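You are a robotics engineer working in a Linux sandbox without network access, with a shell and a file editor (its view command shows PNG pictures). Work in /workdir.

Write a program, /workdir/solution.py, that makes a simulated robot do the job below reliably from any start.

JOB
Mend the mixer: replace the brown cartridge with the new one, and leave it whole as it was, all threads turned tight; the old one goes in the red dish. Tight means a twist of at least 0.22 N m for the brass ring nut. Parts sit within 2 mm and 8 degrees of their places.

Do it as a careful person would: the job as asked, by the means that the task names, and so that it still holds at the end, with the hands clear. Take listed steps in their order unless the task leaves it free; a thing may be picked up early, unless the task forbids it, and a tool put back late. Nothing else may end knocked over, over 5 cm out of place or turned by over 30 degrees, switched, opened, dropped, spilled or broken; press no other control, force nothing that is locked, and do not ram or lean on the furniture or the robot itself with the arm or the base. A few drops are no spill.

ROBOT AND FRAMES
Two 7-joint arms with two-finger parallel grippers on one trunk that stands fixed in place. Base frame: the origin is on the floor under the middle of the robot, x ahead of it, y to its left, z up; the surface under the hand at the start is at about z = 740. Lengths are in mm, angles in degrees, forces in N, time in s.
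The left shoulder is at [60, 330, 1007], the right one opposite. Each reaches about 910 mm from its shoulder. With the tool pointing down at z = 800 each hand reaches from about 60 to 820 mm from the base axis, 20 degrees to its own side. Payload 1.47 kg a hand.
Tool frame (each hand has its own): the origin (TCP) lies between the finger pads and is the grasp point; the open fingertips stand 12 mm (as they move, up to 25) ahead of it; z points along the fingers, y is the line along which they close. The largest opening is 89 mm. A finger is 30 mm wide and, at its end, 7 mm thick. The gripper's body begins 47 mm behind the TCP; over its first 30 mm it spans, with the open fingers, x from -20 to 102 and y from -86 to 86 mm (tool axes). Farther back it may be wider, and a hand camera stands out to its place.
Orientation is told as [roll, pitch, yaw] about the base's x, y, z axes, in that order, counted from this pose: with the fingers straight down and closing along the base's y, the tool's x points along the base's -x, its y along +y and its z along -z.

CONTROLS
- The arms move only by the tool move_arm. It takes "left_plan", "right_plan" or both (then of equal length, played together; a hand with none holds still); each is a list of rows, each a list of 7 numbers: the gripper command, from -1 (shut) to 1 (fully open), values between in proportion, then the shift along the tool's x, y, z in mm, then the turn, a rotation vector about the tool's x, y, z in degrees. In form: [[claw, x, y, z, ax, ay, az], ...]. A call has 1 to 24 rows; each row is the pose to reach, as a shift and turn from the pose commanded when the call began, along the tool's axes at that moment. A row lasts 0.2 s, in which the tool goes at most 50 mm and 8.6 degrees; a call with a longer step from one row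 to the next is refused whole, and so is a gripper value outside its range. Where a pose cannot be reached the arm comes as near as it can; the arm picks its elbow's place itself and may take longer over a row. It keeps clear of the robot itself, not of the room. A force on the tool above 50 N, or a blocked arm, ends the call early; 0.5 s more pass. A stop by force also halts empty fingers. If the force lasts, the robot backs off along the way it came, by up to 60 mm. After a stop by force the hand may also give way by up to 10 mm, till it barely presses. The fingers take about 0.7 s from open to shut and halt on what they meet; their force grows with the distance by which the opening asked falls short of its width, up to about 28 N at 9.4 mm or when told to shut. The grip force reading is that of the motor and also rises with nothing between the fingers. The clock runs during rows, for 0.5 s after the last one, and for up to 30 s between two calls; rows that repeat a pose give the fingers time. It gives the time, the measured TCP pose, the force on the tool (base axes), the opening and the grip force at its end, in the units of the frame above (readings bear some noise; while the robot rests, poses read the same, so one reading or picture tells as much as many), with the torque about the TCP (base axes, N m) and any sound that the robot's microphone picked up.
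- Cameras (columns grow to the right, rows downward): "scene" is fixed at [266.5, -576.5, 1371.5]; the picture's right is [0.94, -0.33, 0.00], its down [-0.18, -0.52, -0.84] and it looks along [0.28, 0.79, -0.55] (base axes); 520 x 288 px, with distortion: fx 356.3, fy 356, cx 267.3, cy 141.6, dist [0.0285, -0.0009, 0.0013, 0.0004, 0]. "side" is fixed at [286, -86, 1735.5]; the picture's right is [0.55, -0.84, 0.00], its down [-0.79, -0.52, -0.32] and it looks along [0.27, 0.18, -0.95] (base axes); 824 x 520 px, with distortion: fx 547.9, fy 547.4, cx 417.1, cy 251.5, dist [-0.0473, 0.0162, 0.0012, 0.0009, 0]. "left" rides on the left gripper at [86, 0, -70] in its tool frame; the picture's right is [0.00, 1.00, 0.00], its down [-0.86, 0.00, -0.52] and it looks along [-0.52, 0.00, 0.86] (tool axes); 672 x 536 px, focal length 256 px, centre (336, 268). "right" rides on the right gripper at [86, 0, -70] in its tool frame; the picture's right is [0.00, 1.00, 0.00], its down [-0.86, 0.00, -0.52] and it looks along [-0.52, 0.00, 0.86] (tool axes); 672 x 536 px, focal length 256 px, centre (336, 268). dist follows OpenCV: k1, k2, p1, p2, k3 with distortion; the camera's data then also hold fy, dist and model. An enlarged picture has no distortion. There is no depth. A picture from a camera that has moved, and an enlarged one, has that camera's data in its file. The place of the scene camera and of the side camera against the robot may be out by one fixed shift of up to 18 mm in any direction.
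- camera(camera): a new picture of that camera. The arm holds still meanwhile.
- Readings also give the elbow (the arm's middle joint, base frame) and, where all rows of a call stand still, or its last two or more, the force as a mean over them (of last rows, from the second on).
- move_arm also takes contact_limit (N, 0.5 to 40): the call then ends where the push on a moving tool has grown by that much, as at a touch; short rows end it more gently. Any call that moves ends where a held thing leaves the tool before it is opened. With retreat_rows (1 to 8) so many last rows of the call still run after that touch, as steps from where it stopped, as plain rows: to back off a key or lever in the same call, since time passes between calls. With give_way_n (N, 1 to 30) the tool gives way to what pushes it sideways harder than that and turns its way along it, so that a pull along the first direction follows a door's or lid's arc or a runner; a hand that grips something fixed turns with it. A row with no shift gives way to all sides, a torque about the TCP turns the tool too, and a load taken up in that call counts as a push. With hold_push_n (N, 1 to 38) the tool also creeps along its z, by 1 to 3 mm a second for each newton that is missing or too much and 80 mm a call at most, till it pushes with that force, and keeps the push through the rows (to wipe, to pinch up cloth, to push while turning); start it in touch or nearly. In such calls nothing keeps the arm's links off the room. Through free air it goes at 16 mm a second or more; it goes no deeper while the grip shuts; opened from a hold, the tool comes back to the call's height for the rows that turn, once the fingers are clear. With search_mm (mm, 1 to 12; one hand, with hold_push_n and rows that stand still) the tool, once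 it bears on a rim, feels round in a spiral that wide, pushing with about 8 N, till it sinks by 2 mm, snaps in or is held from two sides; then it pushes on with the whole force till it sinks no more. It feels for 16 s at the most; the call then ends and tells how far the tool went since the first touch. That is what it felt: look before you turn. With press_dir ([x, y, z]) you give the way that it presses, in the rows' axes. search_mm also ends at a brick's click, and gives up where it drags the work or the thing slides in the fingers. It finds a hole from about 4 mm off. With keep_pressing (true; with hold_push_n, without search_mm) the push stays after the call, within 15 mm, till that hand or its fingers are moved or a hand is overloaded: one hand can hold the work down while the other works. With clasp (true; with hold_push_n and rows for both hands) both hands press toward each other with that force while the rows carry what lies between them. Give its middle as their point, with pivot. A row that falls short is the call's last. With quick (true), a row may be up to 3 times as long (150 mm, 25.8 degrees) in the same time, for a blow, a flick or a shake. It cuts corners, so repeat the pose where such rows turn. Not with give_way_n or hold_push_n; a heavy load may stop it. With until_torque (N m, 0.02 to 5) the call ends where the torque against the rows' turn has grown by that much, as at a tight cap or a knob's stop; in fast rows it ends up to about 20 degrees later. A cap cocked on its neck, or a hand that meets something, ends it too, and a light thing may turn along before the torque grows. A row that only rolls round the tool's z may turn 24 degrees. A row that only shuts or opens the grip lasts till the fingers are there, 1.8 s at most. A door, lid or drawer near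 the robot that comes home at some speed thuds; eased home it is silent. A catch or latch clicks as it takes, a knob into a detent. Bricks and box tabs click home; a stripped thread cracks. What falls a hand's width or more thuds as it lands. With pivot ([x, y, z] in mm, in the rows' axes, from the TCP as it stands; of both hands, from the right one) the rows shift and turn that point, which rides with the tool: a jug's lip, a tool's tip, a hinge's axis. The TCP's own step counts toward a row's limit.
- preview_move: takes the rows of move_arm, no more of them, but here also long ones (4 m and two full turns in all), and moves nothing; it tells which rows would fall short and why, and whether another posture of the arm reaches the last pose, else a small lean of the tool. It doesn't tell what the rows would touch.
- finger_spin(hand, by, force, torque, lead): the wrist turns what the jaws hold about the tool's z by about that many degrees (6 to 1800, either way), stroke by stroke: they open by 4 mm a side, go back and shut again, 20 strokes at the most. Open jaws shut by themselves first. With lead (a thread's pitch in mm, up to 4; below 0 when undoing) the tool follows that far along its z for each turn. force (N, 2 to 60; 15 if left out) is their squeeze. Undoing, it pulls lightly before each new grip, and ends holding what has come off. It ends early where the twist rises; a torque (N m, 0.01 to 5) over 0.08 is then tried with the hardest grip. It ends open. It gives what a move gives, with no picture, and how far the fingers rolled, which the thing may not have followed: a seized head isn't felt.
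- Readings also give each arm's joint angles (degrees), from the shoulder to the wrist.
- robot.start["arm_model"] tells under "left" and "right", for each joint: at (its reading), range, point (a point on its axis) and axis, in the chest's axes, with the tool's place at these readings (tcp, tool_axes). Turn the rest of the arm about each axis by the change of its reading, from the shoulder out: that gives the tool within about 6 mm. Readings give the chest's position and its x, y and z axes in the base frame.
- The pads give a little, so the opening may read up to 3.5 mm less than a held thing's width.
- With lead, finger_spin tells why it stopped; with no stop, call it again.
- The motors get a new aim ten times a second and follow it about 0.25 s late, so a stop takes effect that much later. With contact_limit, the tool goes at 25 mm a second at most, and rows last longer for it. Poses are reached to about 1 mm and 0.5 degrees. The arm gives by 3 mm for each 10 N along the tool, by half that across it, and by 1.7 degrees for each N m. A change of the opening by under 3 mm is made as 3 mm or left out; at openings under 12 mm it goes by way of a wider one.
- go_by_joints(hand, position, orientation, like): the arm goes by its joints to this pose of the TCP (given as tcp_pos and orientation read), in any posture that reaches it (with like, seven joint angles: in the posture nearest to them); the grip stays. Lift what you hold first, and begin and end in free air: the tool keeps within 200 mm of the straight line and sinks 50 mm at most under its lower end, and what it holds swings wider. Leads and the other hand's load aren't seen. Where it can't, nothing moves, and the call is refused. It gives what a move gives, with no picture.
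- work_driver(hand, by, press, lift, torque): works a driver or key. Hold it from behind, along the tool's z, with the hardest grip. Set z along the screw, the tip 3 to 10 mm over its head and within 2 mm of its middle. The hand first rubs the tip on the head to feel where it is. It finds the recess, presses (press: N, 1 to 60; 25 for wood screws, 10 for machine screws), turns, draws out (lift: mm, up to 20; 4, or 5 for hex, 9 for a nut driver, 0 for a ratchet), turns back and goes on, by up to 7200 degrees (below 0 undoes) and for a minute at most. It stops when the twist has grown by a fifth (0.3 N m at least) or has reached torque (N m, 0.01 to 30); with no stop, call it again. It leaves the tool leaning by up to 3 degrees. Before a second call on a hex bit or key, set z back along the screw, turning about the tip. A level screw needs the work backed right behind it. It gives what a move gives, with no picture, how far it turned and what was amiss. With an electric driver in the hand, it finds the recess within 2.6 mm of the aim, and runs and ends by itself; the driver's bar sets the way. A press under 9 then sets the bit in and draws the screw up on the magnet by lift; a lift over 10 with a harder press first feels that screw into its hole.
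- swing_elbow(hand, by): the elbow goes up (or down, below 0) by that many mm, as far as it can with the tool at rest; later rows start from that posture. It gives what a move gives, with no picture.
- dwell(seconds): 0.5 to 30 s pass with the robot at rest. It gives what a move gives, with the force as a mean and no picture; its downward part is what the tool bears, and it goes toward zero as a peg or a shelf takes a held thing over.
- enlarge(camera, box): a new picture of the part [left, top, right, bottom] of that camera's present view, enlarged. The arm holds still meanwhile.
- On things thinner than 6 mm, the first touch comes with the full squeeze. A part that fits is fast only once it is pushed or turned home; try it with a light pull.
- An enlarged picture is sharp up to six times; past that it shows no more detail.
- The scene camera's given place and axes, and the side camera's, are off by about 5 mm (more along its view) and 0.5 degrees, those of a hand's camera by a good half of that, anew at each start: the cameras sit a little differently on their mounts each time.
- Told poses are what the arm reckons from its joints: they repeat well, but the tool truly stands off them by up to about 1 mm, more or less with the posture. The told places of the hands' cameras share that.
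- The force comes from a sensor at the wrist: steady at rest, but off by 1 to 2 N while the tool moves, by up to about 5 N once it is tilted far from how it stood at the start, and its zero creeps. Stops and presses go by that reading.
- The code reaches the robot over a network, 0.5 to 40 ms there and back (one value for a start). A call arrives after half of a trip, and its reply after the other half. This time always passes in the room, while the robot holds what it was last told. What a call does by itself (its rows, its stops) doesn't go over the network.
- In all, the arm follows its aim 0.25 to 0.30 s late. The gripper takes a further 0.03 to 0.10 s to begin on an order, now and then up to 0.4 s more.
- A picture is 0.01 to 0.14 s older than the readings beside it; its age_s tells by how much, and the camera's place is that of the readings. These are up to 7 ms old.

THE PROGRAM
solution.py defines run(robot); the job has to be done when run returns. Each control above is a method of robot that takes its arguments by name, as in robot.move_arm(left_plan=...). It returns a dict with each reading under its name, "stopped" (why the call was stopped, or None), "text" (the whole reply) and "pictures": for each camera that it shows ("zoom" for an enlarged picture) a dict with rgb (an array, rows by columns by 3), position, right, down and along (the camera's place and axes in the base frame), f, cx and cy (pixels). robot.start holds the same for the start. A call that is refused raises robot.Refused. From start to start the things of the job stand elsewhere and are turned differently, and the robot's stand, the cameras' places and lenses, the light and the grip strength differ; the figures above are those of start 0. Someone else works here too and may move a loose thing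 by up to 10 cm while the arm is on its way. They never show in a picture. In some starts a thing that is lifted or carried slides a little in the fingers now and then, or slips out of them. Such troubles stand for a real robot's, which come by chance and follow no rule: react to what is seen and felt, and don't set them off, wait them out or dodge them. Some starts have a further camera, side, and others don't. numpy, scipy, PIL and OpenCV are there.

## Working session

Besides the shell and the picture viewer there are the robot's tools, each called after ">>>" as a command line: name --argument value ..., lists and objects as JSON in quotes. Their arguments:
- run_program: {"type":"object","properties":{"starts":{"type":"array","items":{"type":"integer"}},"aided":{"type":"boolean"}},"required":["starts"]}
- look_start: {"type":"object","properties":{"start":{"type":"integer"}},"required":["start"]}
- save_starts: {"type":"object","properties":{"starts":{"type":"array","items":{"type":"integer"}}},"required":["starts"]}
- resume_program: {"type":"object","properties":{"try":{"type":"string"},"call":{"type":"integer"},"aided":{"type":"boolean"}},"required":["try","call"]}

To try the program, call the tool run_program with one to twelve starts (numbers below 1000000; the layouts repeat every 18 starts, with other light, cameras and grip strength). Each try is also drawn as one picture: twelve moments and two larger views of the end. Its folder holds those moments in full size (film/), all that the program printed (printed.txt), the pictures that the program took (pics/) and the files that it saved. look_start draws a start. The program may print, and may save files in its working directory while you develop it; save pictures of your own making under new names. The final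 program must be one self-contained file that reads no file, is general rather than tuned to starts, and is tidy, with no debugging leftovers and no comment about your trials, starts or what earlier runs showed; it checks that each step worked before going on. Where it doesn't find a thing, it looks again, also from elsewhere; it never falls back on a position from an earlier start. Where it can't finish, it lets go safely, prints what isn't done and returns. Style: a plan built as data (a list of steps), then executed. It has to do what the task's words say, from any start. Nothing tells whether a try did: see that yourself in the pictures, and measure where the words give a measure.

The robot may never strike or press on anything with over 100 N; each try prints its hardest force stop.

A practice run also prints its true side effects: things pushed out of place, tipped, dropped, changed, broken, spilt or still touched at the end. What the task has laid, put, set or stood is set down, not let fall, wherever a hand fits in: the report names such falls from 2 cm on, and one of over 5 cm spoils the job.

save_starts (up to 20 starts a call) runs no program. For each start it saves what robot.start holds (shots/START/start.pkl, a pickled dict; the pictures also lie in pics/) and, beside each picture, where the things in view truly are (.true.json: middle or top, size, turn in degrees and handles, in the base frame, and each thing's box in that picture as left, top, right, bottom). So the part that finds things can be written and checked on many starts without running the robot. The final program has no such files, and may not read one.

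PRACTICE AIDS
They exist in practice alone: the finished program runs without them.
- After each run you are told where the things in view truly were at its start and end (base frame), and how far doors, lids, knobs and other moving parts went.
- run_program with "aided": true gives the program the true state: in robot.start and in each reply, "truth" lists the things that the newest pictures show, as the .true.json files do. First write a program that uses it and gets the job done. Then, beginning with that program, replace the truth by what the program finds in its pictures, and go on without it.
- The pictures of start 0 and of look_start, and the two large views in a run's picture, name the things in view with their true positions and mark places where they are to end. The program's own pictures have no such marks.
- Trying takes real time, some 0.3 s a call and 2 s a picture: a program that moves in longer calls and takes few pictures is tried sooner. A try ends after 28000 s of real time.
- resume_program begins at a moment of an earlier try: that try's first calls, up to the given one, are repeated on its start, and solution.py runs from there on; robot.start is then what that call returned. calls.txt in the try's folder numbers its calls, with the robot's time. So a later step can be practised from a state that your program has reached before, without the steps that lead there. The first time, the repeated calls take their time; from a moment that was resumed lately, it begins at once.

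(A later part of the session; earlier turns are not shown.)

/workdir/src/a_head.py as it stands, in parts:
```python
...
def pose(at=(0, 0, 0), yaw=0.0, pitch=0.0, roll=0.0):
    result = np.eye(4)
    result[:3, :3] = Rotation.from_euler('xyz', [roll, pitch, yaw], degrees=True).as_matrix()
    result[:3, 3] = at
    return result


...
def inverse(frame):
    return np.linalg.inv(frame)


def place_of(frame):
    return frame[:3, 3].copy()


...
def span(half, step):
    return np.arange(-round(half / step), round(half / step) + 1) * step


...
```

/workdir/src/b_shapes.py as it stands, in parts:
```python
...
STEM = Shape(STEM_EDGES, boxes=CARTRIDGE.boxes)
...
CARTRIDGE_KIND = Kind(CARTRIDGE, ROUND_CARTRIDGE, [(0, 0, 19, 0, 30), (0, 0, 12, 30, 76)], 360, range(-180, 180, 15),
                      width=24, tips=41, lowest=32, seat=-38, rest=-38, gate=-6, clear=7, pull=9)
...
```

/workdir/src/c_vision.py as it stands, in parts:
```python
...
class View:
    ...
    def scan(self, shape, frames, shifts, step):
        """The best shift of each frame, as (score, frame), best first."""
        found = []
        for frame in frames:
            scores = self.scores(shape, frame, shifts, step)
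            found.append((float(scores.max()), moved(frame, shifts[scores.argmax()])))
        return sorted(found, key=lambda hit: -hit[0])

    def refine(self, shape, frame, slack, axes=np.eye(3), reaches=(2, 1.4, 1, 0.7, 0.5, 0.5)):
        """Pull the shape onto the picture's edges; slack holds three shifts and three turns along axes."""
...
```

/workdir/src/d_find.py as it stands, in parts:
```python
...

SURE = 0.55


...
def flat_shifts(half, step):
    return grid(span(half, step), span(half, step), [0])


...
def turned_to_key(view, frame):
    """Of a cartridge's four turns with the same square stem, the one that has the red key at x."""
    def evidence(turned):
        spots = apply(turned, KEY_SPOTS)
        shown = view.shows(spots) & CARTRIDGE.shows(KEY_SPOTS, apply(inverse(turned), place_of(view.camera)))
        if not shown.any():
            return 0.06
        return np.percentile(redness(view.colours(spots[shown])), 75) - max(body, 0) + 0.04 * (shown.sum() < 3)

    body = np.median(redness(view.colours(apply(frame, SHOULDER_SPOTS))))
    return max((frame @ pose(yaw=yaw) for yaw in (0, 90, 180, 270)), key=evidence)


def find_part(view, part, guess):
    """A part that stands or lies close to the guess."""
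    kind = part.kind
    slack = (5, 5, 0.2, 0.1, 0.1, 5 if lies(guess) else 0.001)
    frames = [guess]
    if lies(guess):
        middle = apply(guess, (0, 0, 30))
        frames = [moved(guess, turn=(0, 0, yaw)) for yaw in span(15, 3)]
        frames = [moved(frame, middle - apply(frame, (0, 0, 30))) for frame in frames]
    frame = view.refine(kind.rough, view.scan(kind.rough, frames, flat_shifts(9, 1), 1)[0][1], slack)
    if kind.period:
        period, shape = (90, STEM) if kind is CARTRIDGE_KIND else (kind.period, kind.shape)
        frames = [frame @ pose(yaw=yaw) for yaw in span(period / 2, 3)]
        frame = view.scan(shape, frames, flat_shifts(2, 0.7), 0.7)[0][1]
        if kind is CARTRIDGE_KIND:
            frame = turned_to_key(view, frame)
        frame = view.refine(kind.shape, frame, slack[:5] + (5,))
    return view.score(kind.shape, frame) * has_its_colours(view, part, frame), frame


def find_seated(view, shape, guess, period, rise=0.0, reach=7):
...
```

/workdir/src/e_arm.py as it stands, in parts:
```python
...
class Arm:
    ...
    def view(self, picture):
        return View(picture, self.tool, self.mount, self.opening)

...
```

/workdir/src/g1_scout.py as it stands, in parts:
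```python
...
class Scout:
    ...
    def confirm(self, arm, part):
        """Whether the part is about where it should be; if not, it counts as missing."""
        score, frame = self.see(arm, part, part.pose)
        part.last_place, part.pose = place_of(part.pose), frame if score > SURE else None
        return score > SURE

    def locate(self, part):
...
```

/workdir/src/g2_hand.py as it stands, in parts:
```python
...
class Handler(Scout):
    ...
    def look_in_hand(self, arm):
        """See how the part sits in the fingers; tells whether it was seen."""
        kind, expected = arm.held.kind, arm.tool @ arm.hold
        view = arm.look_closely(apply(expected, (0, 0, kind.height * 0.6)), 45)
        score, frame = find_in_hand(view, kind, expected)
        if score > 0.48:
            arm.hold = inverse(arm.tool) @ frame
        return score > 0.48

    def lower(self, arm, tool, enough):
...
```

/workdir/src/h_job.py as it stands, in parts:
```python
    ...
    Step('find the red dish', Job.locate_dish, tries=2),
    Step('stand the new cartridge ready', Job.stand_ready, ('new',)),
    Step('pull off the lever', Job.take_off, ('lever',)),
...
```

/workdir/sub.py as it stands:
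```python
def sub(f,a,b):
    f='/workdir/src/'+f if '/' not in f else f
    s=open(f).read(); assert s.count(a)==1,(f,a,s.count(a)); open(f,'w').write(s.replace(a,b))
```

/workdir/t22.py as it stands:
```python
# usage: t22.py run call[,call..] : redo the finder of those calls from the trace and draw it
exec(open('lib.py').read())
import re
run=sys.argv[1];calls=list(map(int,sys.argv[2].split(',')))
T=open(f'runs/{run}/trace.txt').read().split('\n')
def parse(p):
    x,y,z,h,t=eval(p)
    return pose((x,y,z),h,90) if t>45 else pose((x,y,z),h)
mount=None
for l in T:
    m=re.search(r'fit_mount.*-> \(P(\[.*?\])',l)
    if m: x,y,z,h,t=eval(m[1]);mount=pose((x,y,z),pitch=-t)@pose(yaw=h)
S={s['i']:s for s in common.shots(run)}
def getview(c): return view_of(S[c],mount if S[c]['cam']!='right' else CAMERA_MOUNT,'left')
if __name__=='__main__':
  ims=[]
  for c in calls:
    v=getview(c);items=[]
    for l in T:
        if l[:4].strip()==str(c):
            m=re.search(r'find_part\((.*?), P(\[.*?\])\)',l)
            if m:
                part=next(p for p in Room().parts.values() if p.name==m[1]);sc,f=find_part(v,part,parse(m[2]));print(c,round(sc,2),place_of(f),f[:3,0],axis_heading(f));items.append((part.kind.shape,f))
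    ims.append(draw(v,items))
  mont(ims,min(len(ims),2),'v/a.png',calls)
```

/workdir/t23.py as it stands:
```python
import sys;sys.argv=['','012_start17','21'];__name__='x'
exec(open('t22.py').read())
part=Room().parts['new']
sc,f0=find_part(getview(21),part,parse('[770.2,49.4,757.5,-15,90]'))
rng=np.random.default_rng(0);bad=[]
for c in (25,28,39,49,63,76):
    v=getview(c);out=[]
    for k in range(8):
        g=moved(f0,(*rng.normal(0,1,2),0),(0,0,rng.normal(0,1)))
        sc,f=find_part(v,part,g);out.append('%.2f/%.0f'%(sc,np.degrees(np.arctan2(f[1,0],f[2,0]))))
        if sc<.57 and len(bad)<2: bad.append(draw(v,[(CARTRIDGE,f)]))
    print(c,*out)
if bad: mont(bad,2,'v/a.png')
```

View /workdir/v/a.png

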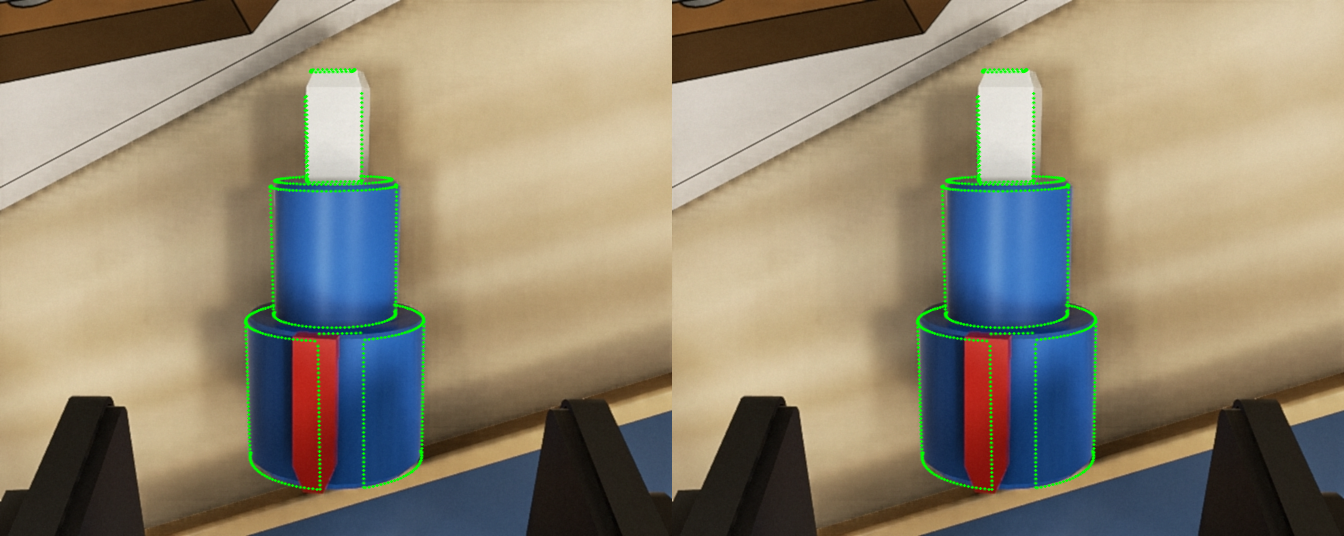

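```bash
cd /workdir && python - <<'E'
from sub import sub
sub('d_find.py','''    """Of a cartridge's four turns with the same square stem, the one that has the red key at x."""''','''    """Of the turns at which a cartridge's square stem looks about the same, the one with the red key at x."""''')
sub('d_find.py','''    return max((frame @ pose(yaw=yaw) for yaw in (0, 90, 180, 270)), key=evidence)
''','''    return max((frame @ pose(yaw=yaw + off) for off in (0, -12, 12) for yaw in (0, 90, 180, 270)), key=evidence)


def best_spin(view, shape, frame, half):
    frames = [frame @ pose(yaw=yaw) for yaw in span(half, 3)]
    return view.scan(shape, frames, flat_shifts(2, 0.7), 0.7)[0][1]
''')
sub('d_find.py','''    if kind.period:
        period, shape = (90, STEM) if kind is CARTRIDGE_KIND else (kind.period, kind.shape)
        frames = [frame @ pose(yaw=yaw) for yaw in span(period / 2, 3)]
        frame = view.scan(shape, frames, flat_shifts(2, 0.7), 0.7)[0][1]
        if kind is CARTRIDGE_KIND:
            frame = turned_to_key(view, frame)
        frame = view.refine(kind.shape, frame, slack[:5] + (5,))
''','''    if kind is CARTRIDGE_KIND:
        frame = turned_to_key(view, best_spin(view, STEM, frame, 45))
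    if kind.period:
        frame = best_spin(view, kind.shape, frame, 24 if kind is CARTRIDGE_KIND else kind.period / 2)
        frame = view.refine(kind.shape, frame, slack[:5] + (5,))
''')
sub('g1_scout.py','''        part.last_place, part.pose = place_of(part.pose), frame if score > SURE else None
        return score > SURE
''','''        part.last_place, part.pose = place_of(part.pose), frame if score > LIKELY else None
        return score > LIKELY
''')
sub('d_find.py','''SURE = 0.55
''','''SURE = 0.55               # the score that a thing needs when it is searched for,
LIKELY = 0.47             # and when it is seen where it is expected
''')
sub('g2_hand.py','''        if score > 0.48:
            arm.hold = inverse(arm.tool) @ frame
        return score > 0.48
''','''        if score > LIKELY:
            arm.hold = inverse(arm.tool) @ frame
        return score > LIKELY
''')
E
python t23.py; ls t*.py | tr '\n' ' '; grep -l find_part t*.py;  sed -n '/set the new cartridge in/,/screw the ring/p' runs/012_start17/trace.txt | grep -v "find_flat\|= inspect\|parking\|turning_pl\|list1) -> None\|= pick -> True\|= lift\|settle" | sed 's/pop//g; s/new cartridge/new/g; s/ F \[/F[/' | cut -c1-185 | head -70
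```

```text
25 0.67/11 0.67/11 0.67/11 0.67/11 0.67/11 0.67/11 0.67/11 0.67/11
28 0.67/11 0.67/11 0.67/11 0.67/11 0.67/11 0.67/11 0.67/11 0.67/11
39 0.68/11 0.68/11 0.68/11 0.68/11 0.68/11 0.68/11 0.68/11 0.68/11
49 0.69/11 0.69/11 0.69/11 0.69/11 0.69/11 0.69/11 0.69/11 0.69/11
63 0.67/11 0.68/11 0.68/11 0.67/11 0.68/11 0.68/11 0.68/11 0.68/11
76 0.68/11 0.68/11 0.68/11 0.68/11 0.68/11 0.68/11 0.68/11 0.68/11
t1.py t10.py t11.py t12.py t13.py t14.py t15.py t16.py t17.py t18.py t19.py t2.py t20.py t21.py t22.py t23.py t3.py t4.py t5.py t6.py t7.py t8.py t9.py t_cal.py t14.py
t22.py
t23.py
 298  519.4 carry_out(set the new in)
 298  519.4   locate(new)
 298  519.4   inspect_tap()
 299  522.6     travel(left, T[677.0, 139.7, 940.0, 7.9, 0.0, 0.0], 89.00) -> None at T[675.8, 139.9, 940.7, 8.0, 0.1, 0.1] w 88.9F[0.1, 0.1, 0.3] tw 0.02 
 301  522.6     find_on_tap(None, P[677.1, 138.5, 857.0, 179.9, 0.0]) -> (0.89, P[677.1, 139.3, 857.0, 179.9, 0.0])
 301  522.6   locate(new)
 301  522.6   choose(new, list1) -> Move(8 left hold T[0.1, -0.0, 66.4, -30.0, 0.1, -0.0] -> P[677.1, 139.3, 819.0, 179.9, 0.0])
 301  522.6   pick(new, Move(8 left hold T[0.1, -0.0, 66.4, -30.0, 0.1, -0.0] -> P[677.1, 139.3, 819.0, 179.9, 0.0]))
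 302  527.3     travel(left, T[681.0, 288.4, 864.5, 89.3, 0.0, 0.0], 46.00) -> None at T[679.2, 289.2, 865.8, 89.6, -0.3, 0.2] w 46.0F[0.0, 0.1, 0.5] tw 0.02 
 303  527.3     find_part(new, P[681.0, 288.4, 749.1, 119.3, 0.1]) -> (0.80, P[680.7, 288.4, 749.0, 120.2, 0.2])
 305  530.9     touch(left, T[680.7, 288.4, 815.4, 90.2, 0.0, 0.0], 5, 5) -> False at T[680.9, 288.5, 815.2, 90.2, -0.1, -0.2] w 46.0F[0.0, 0.1, 0.6] tw 0.02 
 306  530.9     find_part(new, P[680.7, 288.4, 749.0, 120.2, 0.2]) -> (0.78, P[680.4, 288.5, 748.7, 120.5, 0.3])
 307  532.5     grip(left, 0) -> None at T[680.9, 288.3, 815.5, 90.1, -0.1, -0.2] w 24.0F[-0.3, 0.0, 0.8] tw 0.02 
 307  532.5     lift(left, new, 35.00)
 308  534.8       touch(left, T[680.7, 288.4, 850.4, 90.2, 0.0, 0.0], 9, 4) -> False at T[680.8, 287.8, 850.1, 90.1, -0.1, -0.3] w 24.0F[0.3, 0.0, -0.3] tw 0.01 
 309  534.8       find_in_hand(P[680.4, 288.0, 783.3, 120.5, 0.3]) -> (0.74, P[680.2, 288.4, 783.3, 119.5, 1.1])
 309  534.8       look_in_hand(left) -> True hold T[0.3, 0.5, 66.8, -29.4, 0.4, -1.3]
 309  534.8   insert(left)
 310  538.2     HEARD thud
 310  538.2     STOP stopped in row 9 (left hand): the held thing left the tool; the commanded pose is now the measured one
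 311  539.1     grip(left, 0) -> None at T[679.1, 230.6, 958.1, 112.8, 0.0, -0.9] w 0.0F[0.4, 0.0, 0.7] tw 0.01 thud
 311  539.1     !! travel: Trouble('the new slipped out of the fingers')
 311  539.1   !! insert: Trouble('the new slipped out of the fingers')
 311  539.1   locate(new)
 312  543.9     travel(left, T[679.0, 231.1, 959.0, 20.9, 0.0, 0.0], 89.00) -> None at T[679.0, 231.2, 958.5, 21.0, 0.1, -0.1] w 88.9F[0.4, 0.0, 0.6] tw 0.01 thud
 313  543.9     candidates(new, P[679.0, 231.1, 769.0, 179.9, 0.0], 120) -> list2
 314  543.9     find_part(new, P[681.0, 257.1, 749.0, 179.9, 0.0]) -> (0.75, P[682.2, 258.5, 748.9, 135.8, 0.2])
 315  543.9     find_part(new, P[713.0, 363.1, 749.0, 179.9, 0.0]) -> (0.10, P[715.2, 361.2, 749.0, 18.9, 0.0])
 315  543.9   inspect_tap()
 316  547.9     travel(left, T[677.1, 139.3, 940.0, 7.8, 0.0, 0.0], 89.00) -> None at T[677.2, 139.0, 939.7, 7.7, 0.0, 0.0] w 88.9F[0.4, -0.1, 0.7] tw 0.01 thud
 318  547.9     find_on_tap(None, P[677.3, 138.6, 857.0, 179.9, 0.0]) -> (0.89, P[676.9, 139.2, 857.0, 179.9, 0.0])
 318  547.9   locate(new)
 318  547.9   choose(new, list1) -> Move(14 left hold T[-0.1, -0.2, 66.4, 90.0, -0.2, -0.1] -> P[676.9, 139.2, 819.0, 179.9, 0.0])
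 318  547.9   pick(new, Move(14 left hold T[-0.1, -0.2, 66.4, 90.0, -0.2, -0.1] -> P[676.9, 139.2, 819.0, 179.9, 0.0]))
 320  556.9     travel(left, T[682.2, 258.5, 864.3, -134.2, 0.0, 0.0], 46.00) -> None at T[682.4, 258.4, 864.2, -134.2, 0.0, 0.1] w 46.0F[0.4, 0.0, 0.8] tw 0.01 thud
 321  556.9     find_part(new, P[682.2, 258.5, 748.9, 135.8, 0.2]) -> (0.83, P[681.4, 258.6, 749.0, 134.5, 0.1])
 323  560.4     touch(left, T[681.4, 258.6, 815.4, -135.5, 0.0, 0.0], 5, 5) -> False at T[681.4, 258.8, 814.7, -135.2, 0.0, 0.1] w 46.0F[0.3, 0.0, 0.6] tw 0.01 thud
 324  560.4     find_part(new, P[681.4, 258.6, 749.0, 134.5, 0.1]) -> (0.82, P[681.6, 258.8, 749.0, 135.4, 0.1])
 327  563.5     grip(left, 0) -> None at T[681.4, 258.7, 815.1, -134.7, 0.0, 0.0] w 24.0F[0.1, 0.2, 0.6] tw 0.02 thud
 327  563.5     lift(left, new, 35.00)
 328  565.8       touch(left, T[681.6, 258.8, 850.4, -134.6, 0.0, 0.0], 9, 4) -> False at T[681.0, 258.6, 850.3, -134.7, 0.0, 0.1] w 24.0F[0.5, 0.1, 0.0] tw 0.01 thud
 329  565.8       find_in_hand(P[681.3, 258.6, 784.2, 135.4, 0.2]) -> (0.78, P[680.7, 257.7, 784.2, 136.4, 0.9])
 329  565.8       look_in_hand(left) -> True hold T[-0.2, 0.1, 66.2, 88.9, 0.7, -0.5]
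 329  565.8   insert(left)
 330  570.4     travel(left, T[677.1, 139.1, 938.2, -91.3, 0.7, -0.5]) -> None at T[676.4, 139.0, 938.8, -91.7, 0.6, -0.5] w 24.0F[0.4, -0.1, 0.0] tw 0.01 thud
 331  570.4     find_in_hand(P[676.1, 138.9, 872.6, 179.4, 0.1]) -> (0.77, P[676.1, 139.1, 872.6, 178.1, 0.1])
 331  570.4     look_in_hand(left) -> True hold T[-0.2, 0.0, 66.2, 90.2, 0.5, -0.4]
 334  574.1     touch(left, T[677.2, 139.2, 917.2, -89.9, 0.5, -0.4], 5, 4) -> False at T[677.2, 139.1, 916.6, -89.5, 0.5, -0.4] w 24.0F[0.6, 0.0, 0.1] tw 0.02 
 337  579.2     touch(left, T[677.2, 139.2, 874.2, -89.9, 0.5, -0.4], 3, 2.50) -> True at T[678.0, 139.0, 885.1, -90.0, 0.5, -0.4] w 24.0F[0.3, -0.3, 1.3] tw 0.01 
 337  579.2     lower(left, T[677.2, 139.2, 885.2, -89.9, 0.5, -0.4], 2.20) -> -0.09 at T[678.0, 139.0, 885.1, -90.0, 0.5, -0.4] w 24.0F[0.3, -0.3, 1.3] tw 0.01 
 337  579.2     release(left, P[676.9, 139.2, 819.0, 179.9, 0.0])
 338  580.4       grip(left, 46.00) -> None at T[677.5, 139.2, 884.7, -90.0, 0.5, -0.4] w 45.5F[0.5, 0.0, 0.6] tw 0.01 
 339  581.5   inspect_tap()
 341  591.2     travel(left, T[676.9, 139.2, 940.0, 7.8, 0.0, 0.0], 89.00) -> None at T[676.7, 139.4, 940.0, 7.8, -0.1, -0.0] w 88.9F[0.2, 0.1, 0.5] tw 0.01 
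 343  591.2     find_on_tap(new, P[677.3, 138.4, 857.0, 179.9, 0.0]) -> (0.78, P[677.5, 139.8, 819.0, -179.9, 0.0])
 343  591.2 carry_out(screw the ring nut tight)
```

```bash
cd /workdir && python - <<'E'
import pickle
L=pickle.load(open('runs/012_start17/log.pkl','rb'))
print(L[307][2]['text']);print(L[307][2].keys())
E
grep -E "turn_nut\(ring nut, -|STOP" runs/012_start17/trace.txt | sed 's/.*turn_nut(ring nut,//; s/stopped in row.*amount/STOP/' | cut -c1-150 | tail -22; grep "find_on_tap(ring\|find_flat(BLOCK" runs/012_start17/trace.txt | sed 's/(.*) ->//' | cut -c1-120 | tail -24
```

```text
t: 532.5
left_tcp_pos: [680.9, 288.3, 815.5]
left_orientation: [-0.2, -0.1, 90.1]
left_ft_force: [-0.3, 0.0, 0.8]
left_mean force: [-0.07, 0.13, 0.74]
left_ft_torque: [-0.02, -0.01, 0.02]
left_width: 24.0
left_grip_force: 27.9
left_joint angles: [32.7, 45.9, -38.8, 86.4, 31.6, 58.8, -104.0]
left_elbow: [279.0, 229.0, 1182.1]
right_tcp_pos: [330.0, -329.7, 1096.6]
right_orientation: [0.1, 0.1, -30.1]
right_ft_force: [-0.4, -0.1, -0.3]
right_mean force: [-0.41, -0.21, -0.18]
right_ft_torque: [0.03, -0.06, 0.0]
right_width: 88.9
right_grip_force: 0.0
right_joint angles: [37.7, -45.3, -22.9, 129.2, -16.0, 93.6, -129.7]
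right_elbow: [-64.9, -452.9, 1248.1]
left joints allow a turn about the tool's z of: [110.0, -290.0]
chest position: [-0.1, 0.0, 1007.0]
chest axes: [[1.0, 0.0, 0.0], [0.0, 1.0, 0.0], [0.0, 0.0, 1.0]]
dict_keys(['stopped', 'text', 't', 'left_tcp_pos', 'left_orientation', 'left_ft_force', 'left_mean force', 'left_ft_torque', 'left_width', 'left_grip_force', 'left_joint angles', 'left_elbow', 'right_tcp_pos', 'right_orientation', 'right_ft_force', 'right_mean force', 'right_ft_torque', 'right_width', 'right_grip_force', 'right_joint angles', 'right_elbow', "left joints allow a turn about the tool's z of", 'chest position', 'chest axes', 'pictures'])
 310  538.2     STOP stopped in row 9 (left hand): the held thing left the tool; the commanded pose is now the measured one
 -105, 4.50) -> None at T[676.7, 139.3, 883.7, -163.9, -0.2, 0.2] w 38.5 F [-2.8, 0.3, 1.3] tw 0.04 
 -105, 4.50) -> None at T[677.1, 139.8, 883.3, 91.4, -0.0, 0.1] w 38.5 F [-1.2, -0.1, 0.6] tw 0.03 
 -83.11, 4.50) -> None at T[677.7, 139.4, 883.1, 8.2, 0.0, 0.0] w 38.5 F [1.1, 0.1, 0.5] tw 0.03 
 -105, 4.50) -> None at T[676.7, 139.1, 883.5, -157.4, 0.0, 0.0] w 38.1 F [-3.6, -0.4, 3.4] tw 0.04 
 -105, 4.50) -> None at T[677.6, 140.3, 883.1, 98.0, -0.2, 0.1] w 38.1 F [-2.0, 2.1, 2.0] tw 0.03 
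 -90.01, 4.50) -> None at T[678.6, 139.3, 882.6, 7.8, 0.0, 0.0] w 38.1 F [1.0, 1.2, 1.0] tw 0.02 
 -105, 4.50) -> None at T[678.3, 139.6, 883.8, -157.2, 0.1, -0.1] w 38.1 F [3.4, 0.0, 0.6] tw 0.04 
 -105, 4.50) -> None at T[677.5, 138.4, 883.4, 98.2, -0.2, -0.1] w 38.1 F [-0.7, -1.2, 0.3] tw 0.02 
 -90.21, 4.50) -> None at T[676.7, 139.2, 883.0, 7.7, 0.1, 0.0] w 38.1 F [-4.0, -1.1, 1.8] tw 0.04 
 -105, 4.50) -> None at T[677.5, 139.2, 883.8, -157.3, -0.1, -0.1] w 38.1 F [-1.2, 0.4, 0.3] tw 0.02 
 410  727.4   STOP STOP asked; the commanded pose is now the measured one
 -105, 4.50) -> STOP at T[677.5, 139.3, 883.4, 117.5, -0.2, -0.1] w 38.1 F [1.7, 0.2, 0.5] tw -0.10 
 -1.50, 1.50) -> None at T[677.5, 139.4, 883.3, 116.5, -0.2, -0.1] w 38.1 F [1.5, 0.4, 0.6] tw 0.15 
 -1.50, 1.50) -> None at T[677.5, 139.4, 883.3, 115.0, -0.2, -0.1] w 38.1 F [0.7, 0.1, 0.6] tw 0.13 
 -1.50, 1.50) -> None at T[677.5, 139.4, 883.3, 113.6, -0.2, -0.1] w 38.1 F [-0.7, 0.1, 1.8] tw 0.13 
 -1.50, 1.50) -> None at T[677.5, 139.4, 883.3, 112.1, -0.1, -0.1] w 38.1 F [0.9, -0.1, 0.4] tw 0.25 
 -1.50, 1.50) -> None at T[677.5, 139.4, 883.3, 110.7, -0.2, -0.1] w 38.1 F [1.0, 0.2, 0.7] tw 0.28 
 -1.50, 1.50) -> None at T[677.5, 139.4, 883.3, 109.5, -0.2, -0.1] w 38.1 F [1.1, 0.0, 0.7] tw 0.34 
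 -1.50, 1.50) -> None at T[677.6, 139.4, 883.3, 108.0, -0.1, -0.1] w 38.5 F [1.2, 0.1, 0.9] tw 0.36 
 513  849.9   STOP stopped in row 3 (left hand): the held thing left the tool; the commanded pose is now the measured one
 183  336.1       find_flat (0.89, P[677.5, 138.9, 857.0, 179.9, 0.0])
 202  363.0       find_flat (0.86, P[677.4, 138.8, 857.0, -180.0, 0.0])
 221  397.8       find_flat (0.90, P[677.5, 138.7, 857.0, 180.0, 0.0])
 222  397.8       find_on_tap (0.79, P[677.6, 139.3, 847.9, 179.8, 0.0])
 280  492.5       find_flat (0.91, P[677.5, 138.6, 857.0, 180.0, 0.0])
 300  522.6     find_flat (0.91, P[677.1, 138.5, 857.0, 179.9, 0.0])
 317  547.9     find_flat (0.91, P[677.3, 138.6, 857.0, 179.9, 0.0])
 332  570.4     find_flat (0.91, P[677.1, 138.1, 857.0, 179.9, 0.0])
 342  591.2     find_flat (0.91, P[677.3, 138.4, 857.0, 179.9, 0.0])
 345  592.9     find_flat (0.91, P[677.1, 138.5, 857.0, 179.9, 0.0])
 357  609.8     find_flat (0.91, P[677.6, 138.4, 857.0, 179.9, 0.0])
 368  624.6     find_flat (0.89, P[677.2, 138.4, 857.0, 179.9, 0.0])
 369  624.6     find_on_tap (0.85, P[677.6, 139.2, 852.3, -179.1, 0.0])
 421  740.3     find_flat (0.90, P[677.8, 138.2, 857.0, 179.6, 0.0])
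 422  740.3     find_on_tap (0.81, P[678.1, 139.0, 848.1, 168.7, 0.0])
 424  742.2     find_flat (0.90, P[677.8, 138.2, 857.0, 179.6, 0.0])
 425  742.2     find_on_tap (0.81, P[678.1, 139.0, 848.0, 168.5, 0.0])
 444  773.0     find_flat (0.88, P[678.1, 138.3, 857.0, 179.6, 0.0])
 453  786.7     find_flat (0.86, P[677.8, 138.5, 857.0, 179.6, 0.0])
 467  801.6     find_flat (0.87, P[678.1, 138.5, 857.0, 179.6, 0.0])
 470  803.2     find_flat (0.86, P[678.2, 138.5, 857.0, 179.6, 0.0])
 482  819.3     find_flat (0.45, P[677.8, 138.2, 857.0, 179.5, 0.0])
 501  838.7     find_flat (0.88, P[678.0, 138.4, 857.0, 179.6, 0.0])
 515  852.0     find_flat (0.88, P[678.0, 138.6, 857.0, 179.6, 0.0])
```

```bash
cd /workdir && ls && wc -l src/*.py && cat build.sh && cat src/a_head.py src/b_shapes.py
```

```text
ax.pkl
base.py
build.sh
cal010.pkl
common.py
devlog.py
lib.py
mock.py
mont.py
mounts.pkl
pics
runs
shots
showlog.py
solution.py
src
start0
sub.py
t1.py
t10.py
t11.py
t12.py
t13.py
t14.py
t15.py
t16.py
t17.py
t18.py
t19.py
t2.py
t20.py
t21.py
t22.py
t23.py
t3.py
t4.py
t5.py
t6.py
t7.py
t8.py
t9.py
t_cal.py
v
  131 src/a_head.py
  130 src/b_shapes.py
  159 src/c_vision.py
  171 src/d_find.py
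  179 src/e_arm.py
  126 src/f_room.py
  231 src/g1_scout.py
  302 src/g2_hand.py
  200 src/h_job.py
 1629 total
#!/bin/sh
# build.sh [dev]
cat src/[a-h]*_*.py > solution.py
[ "$1" = dev ] && cat devlog.py >> solution.py
python -m pyflakes solution.py 2>/dev/null; wc -l solution.py
"""Mend the mixer tap: take it apart, swap the cartridge and build it up again.

The hand cameras find every part by matching a small edge model of it, on the table as well
as between the fingers.  The job is the list of steps in PLAN, at the end of this file.
Lengths are in mm, angles in degrees, forces in N; a pose is a 4 x 4 matrix.
"""
import copy
import itertools
import math
from dataclasses import dataclass, replace

import cv2
import numpy as np
from scipy.optimize import least_squares
from scipy.spatial.transform import Rotation

TABLE = 740.0
BOARD = TABLE + 9
DISH_FLOOR = BOARD + 4
BLOCK_TOP = BOARD + 26
RIM = BOARD + 108
THREAD_PITCH = 1.5
MAX_OPENING = 89.0


class Trouble(Exception):
    """A step cannot be finished."""


# ---------------------------------------------------------------- geometry

def pose(at=(0, 0, 0), yaw=0.0, pitch=0.0, roll=0.0):
    result = np.eye(4)
    result[:3, :3] = Rotation.from_euler('xyz', [roll, pitch, yaw], degrees=True).as_matrix()
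    result[:3, 3] = at
    return result


def tool_pose(at, yaw=0.0, pitch=0.0, roll=0.0):
    """The pose of a hand; with all angles zero its fingers point straight down."""
    return pose(at, yaw, pitch, roll) @ np.diag([-1.0, 1.0, -1.0, 1.0])


def tool_angles(tool):
    """Yaw, pitch and roll of a hand."""
    upright = tool[:3, :3] @ np.diag([-1.0, 1.0, -1.0])
    return Rotation.from_matrix(upright).as_euler('xyz', degrees=True)[::-1]


def moved(frame, shift=(0, 0, 0), turn=(0, 0, 0)):
    """The frame shifted, and turned about its own origin, along the outer axes."""
    result = frame.copy()
    result[:3, :3] = Rotation.from_rotvec(turn, degrees=True).as_matrix() @ frame[:3, :3]
    result[:3, 3] += shift
    return result


def apply(frame, points):
    return np.asarray(points, float) @ frame[:3, :3].T + frame[:3, 3]


def inverse(frame):
    return np.linalg.inv(frame)


def place_of(frame):
    return frame[:3, 3].copy()


def heading(frame):
    return math.degrees(math.atan2(frame[1, 0], frame[0, 0]))


def tilt(frame):
    return math.degrees(math.acos(np.clip(frame[2, 2], -1, 1)))


def lies(frame):
    return tilt(frame) > 45


def axis_heading(frame):
    """The way that a lying part's top points."""
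    return math.degrees(math.atan2(frame[1, 2], frame[0, 2]))


def raised(frame, height):
    result = frame.copy()
    result[..., 2, 3] += height
    return result


def turn_between(one, other):
    """The rotation vector that turns one frame into the other, along the outer axes."""
    return Rotation.from_matrix(other[:3, :3] @ one[:3, :3].T).as_rotvec(degrees=True)


def differ(one, other, shift, turn):
    return (np.linalg.norm(place_of(other) - place_of(one)) > shift
            or np.linalg.norm(turn_between(one, other)) > turn)


def straight(start, goal, step=40.0, turn=8.0):
    """Poses from start to goal, at most step and turn apart."""
    shift, rotation = place_of(goal) - place_of(start), turn_between(start, goal)
    count = math.ceil(max(np.linalg.norm(shift) / step, np.linalg.norm(rotation) / turn, 1))
    return [moved(start, shift * k / count, rotation * k / count) for k in range(1, count + 1)]


def apart(one, other):
    """Level distance between the origins of two frames."""
    return float(np.linalg.norm(one[:2, 3] - other[:2, 3]))


def wrap(angle, period=360.0):
    return (angle + period / 2) % period - period / 2


def span(half, step):
    return np.arange(-round(half / step), round(half / step) + 1) * step


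def grid(*axes):
    return np.stack(np.meshgrid(*axes, indexing='ij'), -1).reshape(-1, len(axes)).astype(float)


def level(angle, radius=1.0):
    angle = np.radians(angle)
    return np.stack([np.cos(angle), np.sin(angle), 0 * angle], -1) * radius


# ---------------------------------------------------------------- models of the things
# A model's origin is the middle of its foot; x points along its handle, key or spout.

def ring(radius, z, corners=48, at=(0, 0)):
    return polygon(level(np.arange(corners) * 360 / corners, radius) + [*at, z])


def polygon(points):
    return list(zip(points, np.roll(points, -1, axis=0)))


def rectangle(x0, x1, half_width, z):
    return polygon([(x0, -half_width, z), (x1, -half_width, z), (x1, half_width, z), (x0, half_width, z)])


def mirrored(start, end):
    return [(start, end), (np.multiply(start, (1, -1, 1)), np.multiply(end, (1, -1, 1)))]


@dataclass
class Shape:
    """Edges to look for, and the solids that may hide them."""
    edges: list
    walls: list = ()      # (radius, z0, z1): round walls, seen by their outline
    tubes: list = ()      # (inner radius, outer radius, z0, z1)
    boxes: list = ()      # (lowest corner, highest corner)

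    def outline(self, eye, spacing):
        """Points on the edges that show from eye, and the edges' directions there."""
        segments = list(self.edges)
        bearing = math.degrees(math.atan2(eye[1], eye[0]))
        for radius, z0, z1 in self.walls:
            graze = math.degrees(math.acos(min(1.0, radius / math.hypot(*eye[:2]))))
            for foot in level(bearing + np.array([-graze, graze]), radius):
                segments.append((foot + (0, 0, z0), foot + (0, 0, z1)))
        start, end = np.array(segments, float).transpose(1, 0, 2)
        length = np.linalg.norm(end - start, axis=1)
        marks = np.arange(spacing / 2, length.sum(), spacing)
        index = np.searchsorted(np.cumsum(length), marks)
        along = (end - start)[index] / length[index, None]
        points = end[index] - along * (np.cumsum(length)[index] - marks)[:, None]
        shown = self.shows(points, eye)
        return points[shown], along[shown]

    def shows(self, points, eye):
        ray = (eye - points) / np.linalg.norm(eye - points, axis=1, keepdims=True)
        probe = points[:, None] + ray[:, None] * np.geomspace(1, 90, 40)[:, None]
        radius, z = np.hypot(probe[..., 0], probe[..., 1]), probe[..., 2]
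        hidden = np.zeros(z.shape, bool)
        for inner, outer, z0, z1 in self.tubes:
            hidden |= (radius >= inner) & (radius < outer - 0.3) & (z > z0) & (z < z1 - 0.2)
        for low, high in self.boxes:
            hidden |= ((probe > np.add(low, 0.2)) & (probe < np.subtract(high, 0.2))).all(-1)
        return ~hidden.any(1)


def cartridge(edges, walls=(), boxes=()):
    rings = ring(17.5, 0.5) + ring(17.5, 28.9) + ring(12, 30) + ring(12, 54.9) + ring(11.1, 56)
    return Shape(rings + edges, [(17.5, 1, 29), (12, 30, 55), *walls], [(0, 17.5, 0, 29.3), (0, 12, 0, 55.3)],
                 [((-5, -5, 55), (5, 5, 74)), *boxes])


DOTS = np.array([(10, -5, 26.2), (10, 5, 26.2)])      # the lever's red dot and its blue dot
KEY_SPOTS = np.array([(17.8, -2, 30), (17.8, 2, 30), (19, 0, 8), (19, 0, 16), (19, 0, 24)])
SHOULDER_SPOTS = level(np.arange(0, 360, 45), 14.5) + (0, 0, 30)
NECK_SPOTS = level(np.arange(0, 360, 45), 9.2) + (0, 0, 56)
STEM_EDGES = (rectangle(-5, 5, 5, 56) + rectangle(-3.9, 3.9, 3.9, 76)
              + [((x, y, 56), (x, y, 72)) for x in (-5, 5) for y in (-5, 5)])
KEY_EDGES = mirrored((19, 4, 1), (19, 4, 29)) + [((16.2, -4, 30), (16.2, 4, 30))]

DOT_RINGS = Shape(ring(2.8, DOTS[0, 2], 12, DOTS[0, :2]) + ring(2.8, DOTS[1, 2], 12, DOTS[1, :2]))
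HUB = Shape(ring(20.5, 26) + ring(22.5, 24), tubes=[(0, 22.5, 0, 24), (0, 20.5, 0, 26)])
LEVER = Shape(HUB.edges + DOT_RINGS.edges + mirrored((24, 10, 22.8), (82, 10, 22.8)),
              tubes=HUB.tubes, boxes=[((18, -8, 15), (84, 8, 25))])
DOME = Shape(ring(13.4, 20) + ring(22, 19.7) + ring(24.5, 16), tubes=[(14, 24.5, 0, 16), (14, 22, 0, 19.7)])
NUT = Shape(ring(12.7, 22.3, 12) + ring(19.9, 22.6, 12) + ring(20.2, 7.6),
            tubes=[(13.4, 19.2, 8, 22), (13.4, 20.2, 0, 7.6)])
ROUND_NUT = Shape(ring(12.4, 22.3) + ring(19.5, 22.6))
CARTRIDGE = cartridge(STEM_EDGES + KEY_EDGES, boxes=[((16, -4, 0), (19, 4, 30))])
ROUND_CARTRIDGE = cartridge([], walls=[(5.8, 57, 75)])
STEM = Shape(STEM_EDGES, boxes=CARTRIDGE.boxes)
MOUTH = Shape(ring(20.6, -0.4) + ring(24.5, -0.5))
NECK = Shape(ring(12, 54.9) + ring(11.1, 56) + STEM_EDGES, [(12, 38, 55)], CARTRIDGE.tubes, CARTRIDGE.boxes)
BLOCK = Shape(rectangle(-60, 100, 60, -82.6), tubes=[(0, 26, -80, 20)], boxes=[((0, -14, -60), (115, 14, -15))])
DISH = Shape(rectangle(-54, 54, 44, 21))
BOARD_TOP = Shape(rectangle(-100, 100, 265, 0))


@dataclass(eq=False)
class Kind:
    """What is known of a kind of part."""
    shape: Shape
    rough: Shape          # the same from all sides, for the first search
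    bulk: list            # (x0, x1, radius, z0, z1): the room that it takes
    period: float         # the turn after which it looks alike; 0 if it is round
    spins: range          # turns of the hand about it at which the jaws can take it
    width: float          # the opening that the jaws read when they hold it
    tips: float           # the fingertips' height over its foot when it is held,
    lowest: float         # and the least height of their corners
    seat: float           # its foot's height over the tap's rim when it is home,
    rest: float           # when it has been put on but not yet made fast,
    gate: float           # just before it enters the close fit,
    clear: float          # and when it is lifted clear of the tap
    pull: float           # the force that may be used to lift it off

    @property
    def height(self):
        return max(block[4] for block in self.bulk)


LEVER_KIND = Kind(LEVER, HUB, [(0, 0, 22.5, 0, 26), (25, 75, 11, 14, 26)], 360, range(-30, 31, 15),
                  width=44.8, tips=4.5, lowest=2.5, seat=21, rest=22, gate=36, clear=44, pull=16)
DOME_KIND = Kind(DOME, DOME, [(0, 0, 24.5, 0, 20)], 0, range(-180, 180, 15),
                 width=47.2, tips=5, lowest=2.5, seat=0, rest=1, gate=19, clear=44, pull=16)
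NUT_KIND = Kind(NUT, ROUND_NUT, [(0, 0, 20.5, 0, 23)], 30, range(-180, 180, 30),
                width=38.6, tips=7, lowest=2.5, seat=-8, rest=-3.5, gate=21, clear=44, pull=7)
CARTRIDGE_KIND = Kind(CARTRIDGE, ROUND_CARTRIDGE, [(0, 0, 19, 0, 30), (0, 0, 12, 30, 76)], 360, range(-180, 180, 15),
                      width=24, tips=41, lowest=32, seat=-38, rest=-38, gate=-6, clear=7, pull=9)
LYING_AXIS = 17.5


@dataclass(eq=False)
class Part:
    name: str
    kind: Kind
    blue: bool = False
    pose: np.ndarray = None           # none while it is carried or missing
    last_place: np.ndarray = None     # where to look first when it is missing
```

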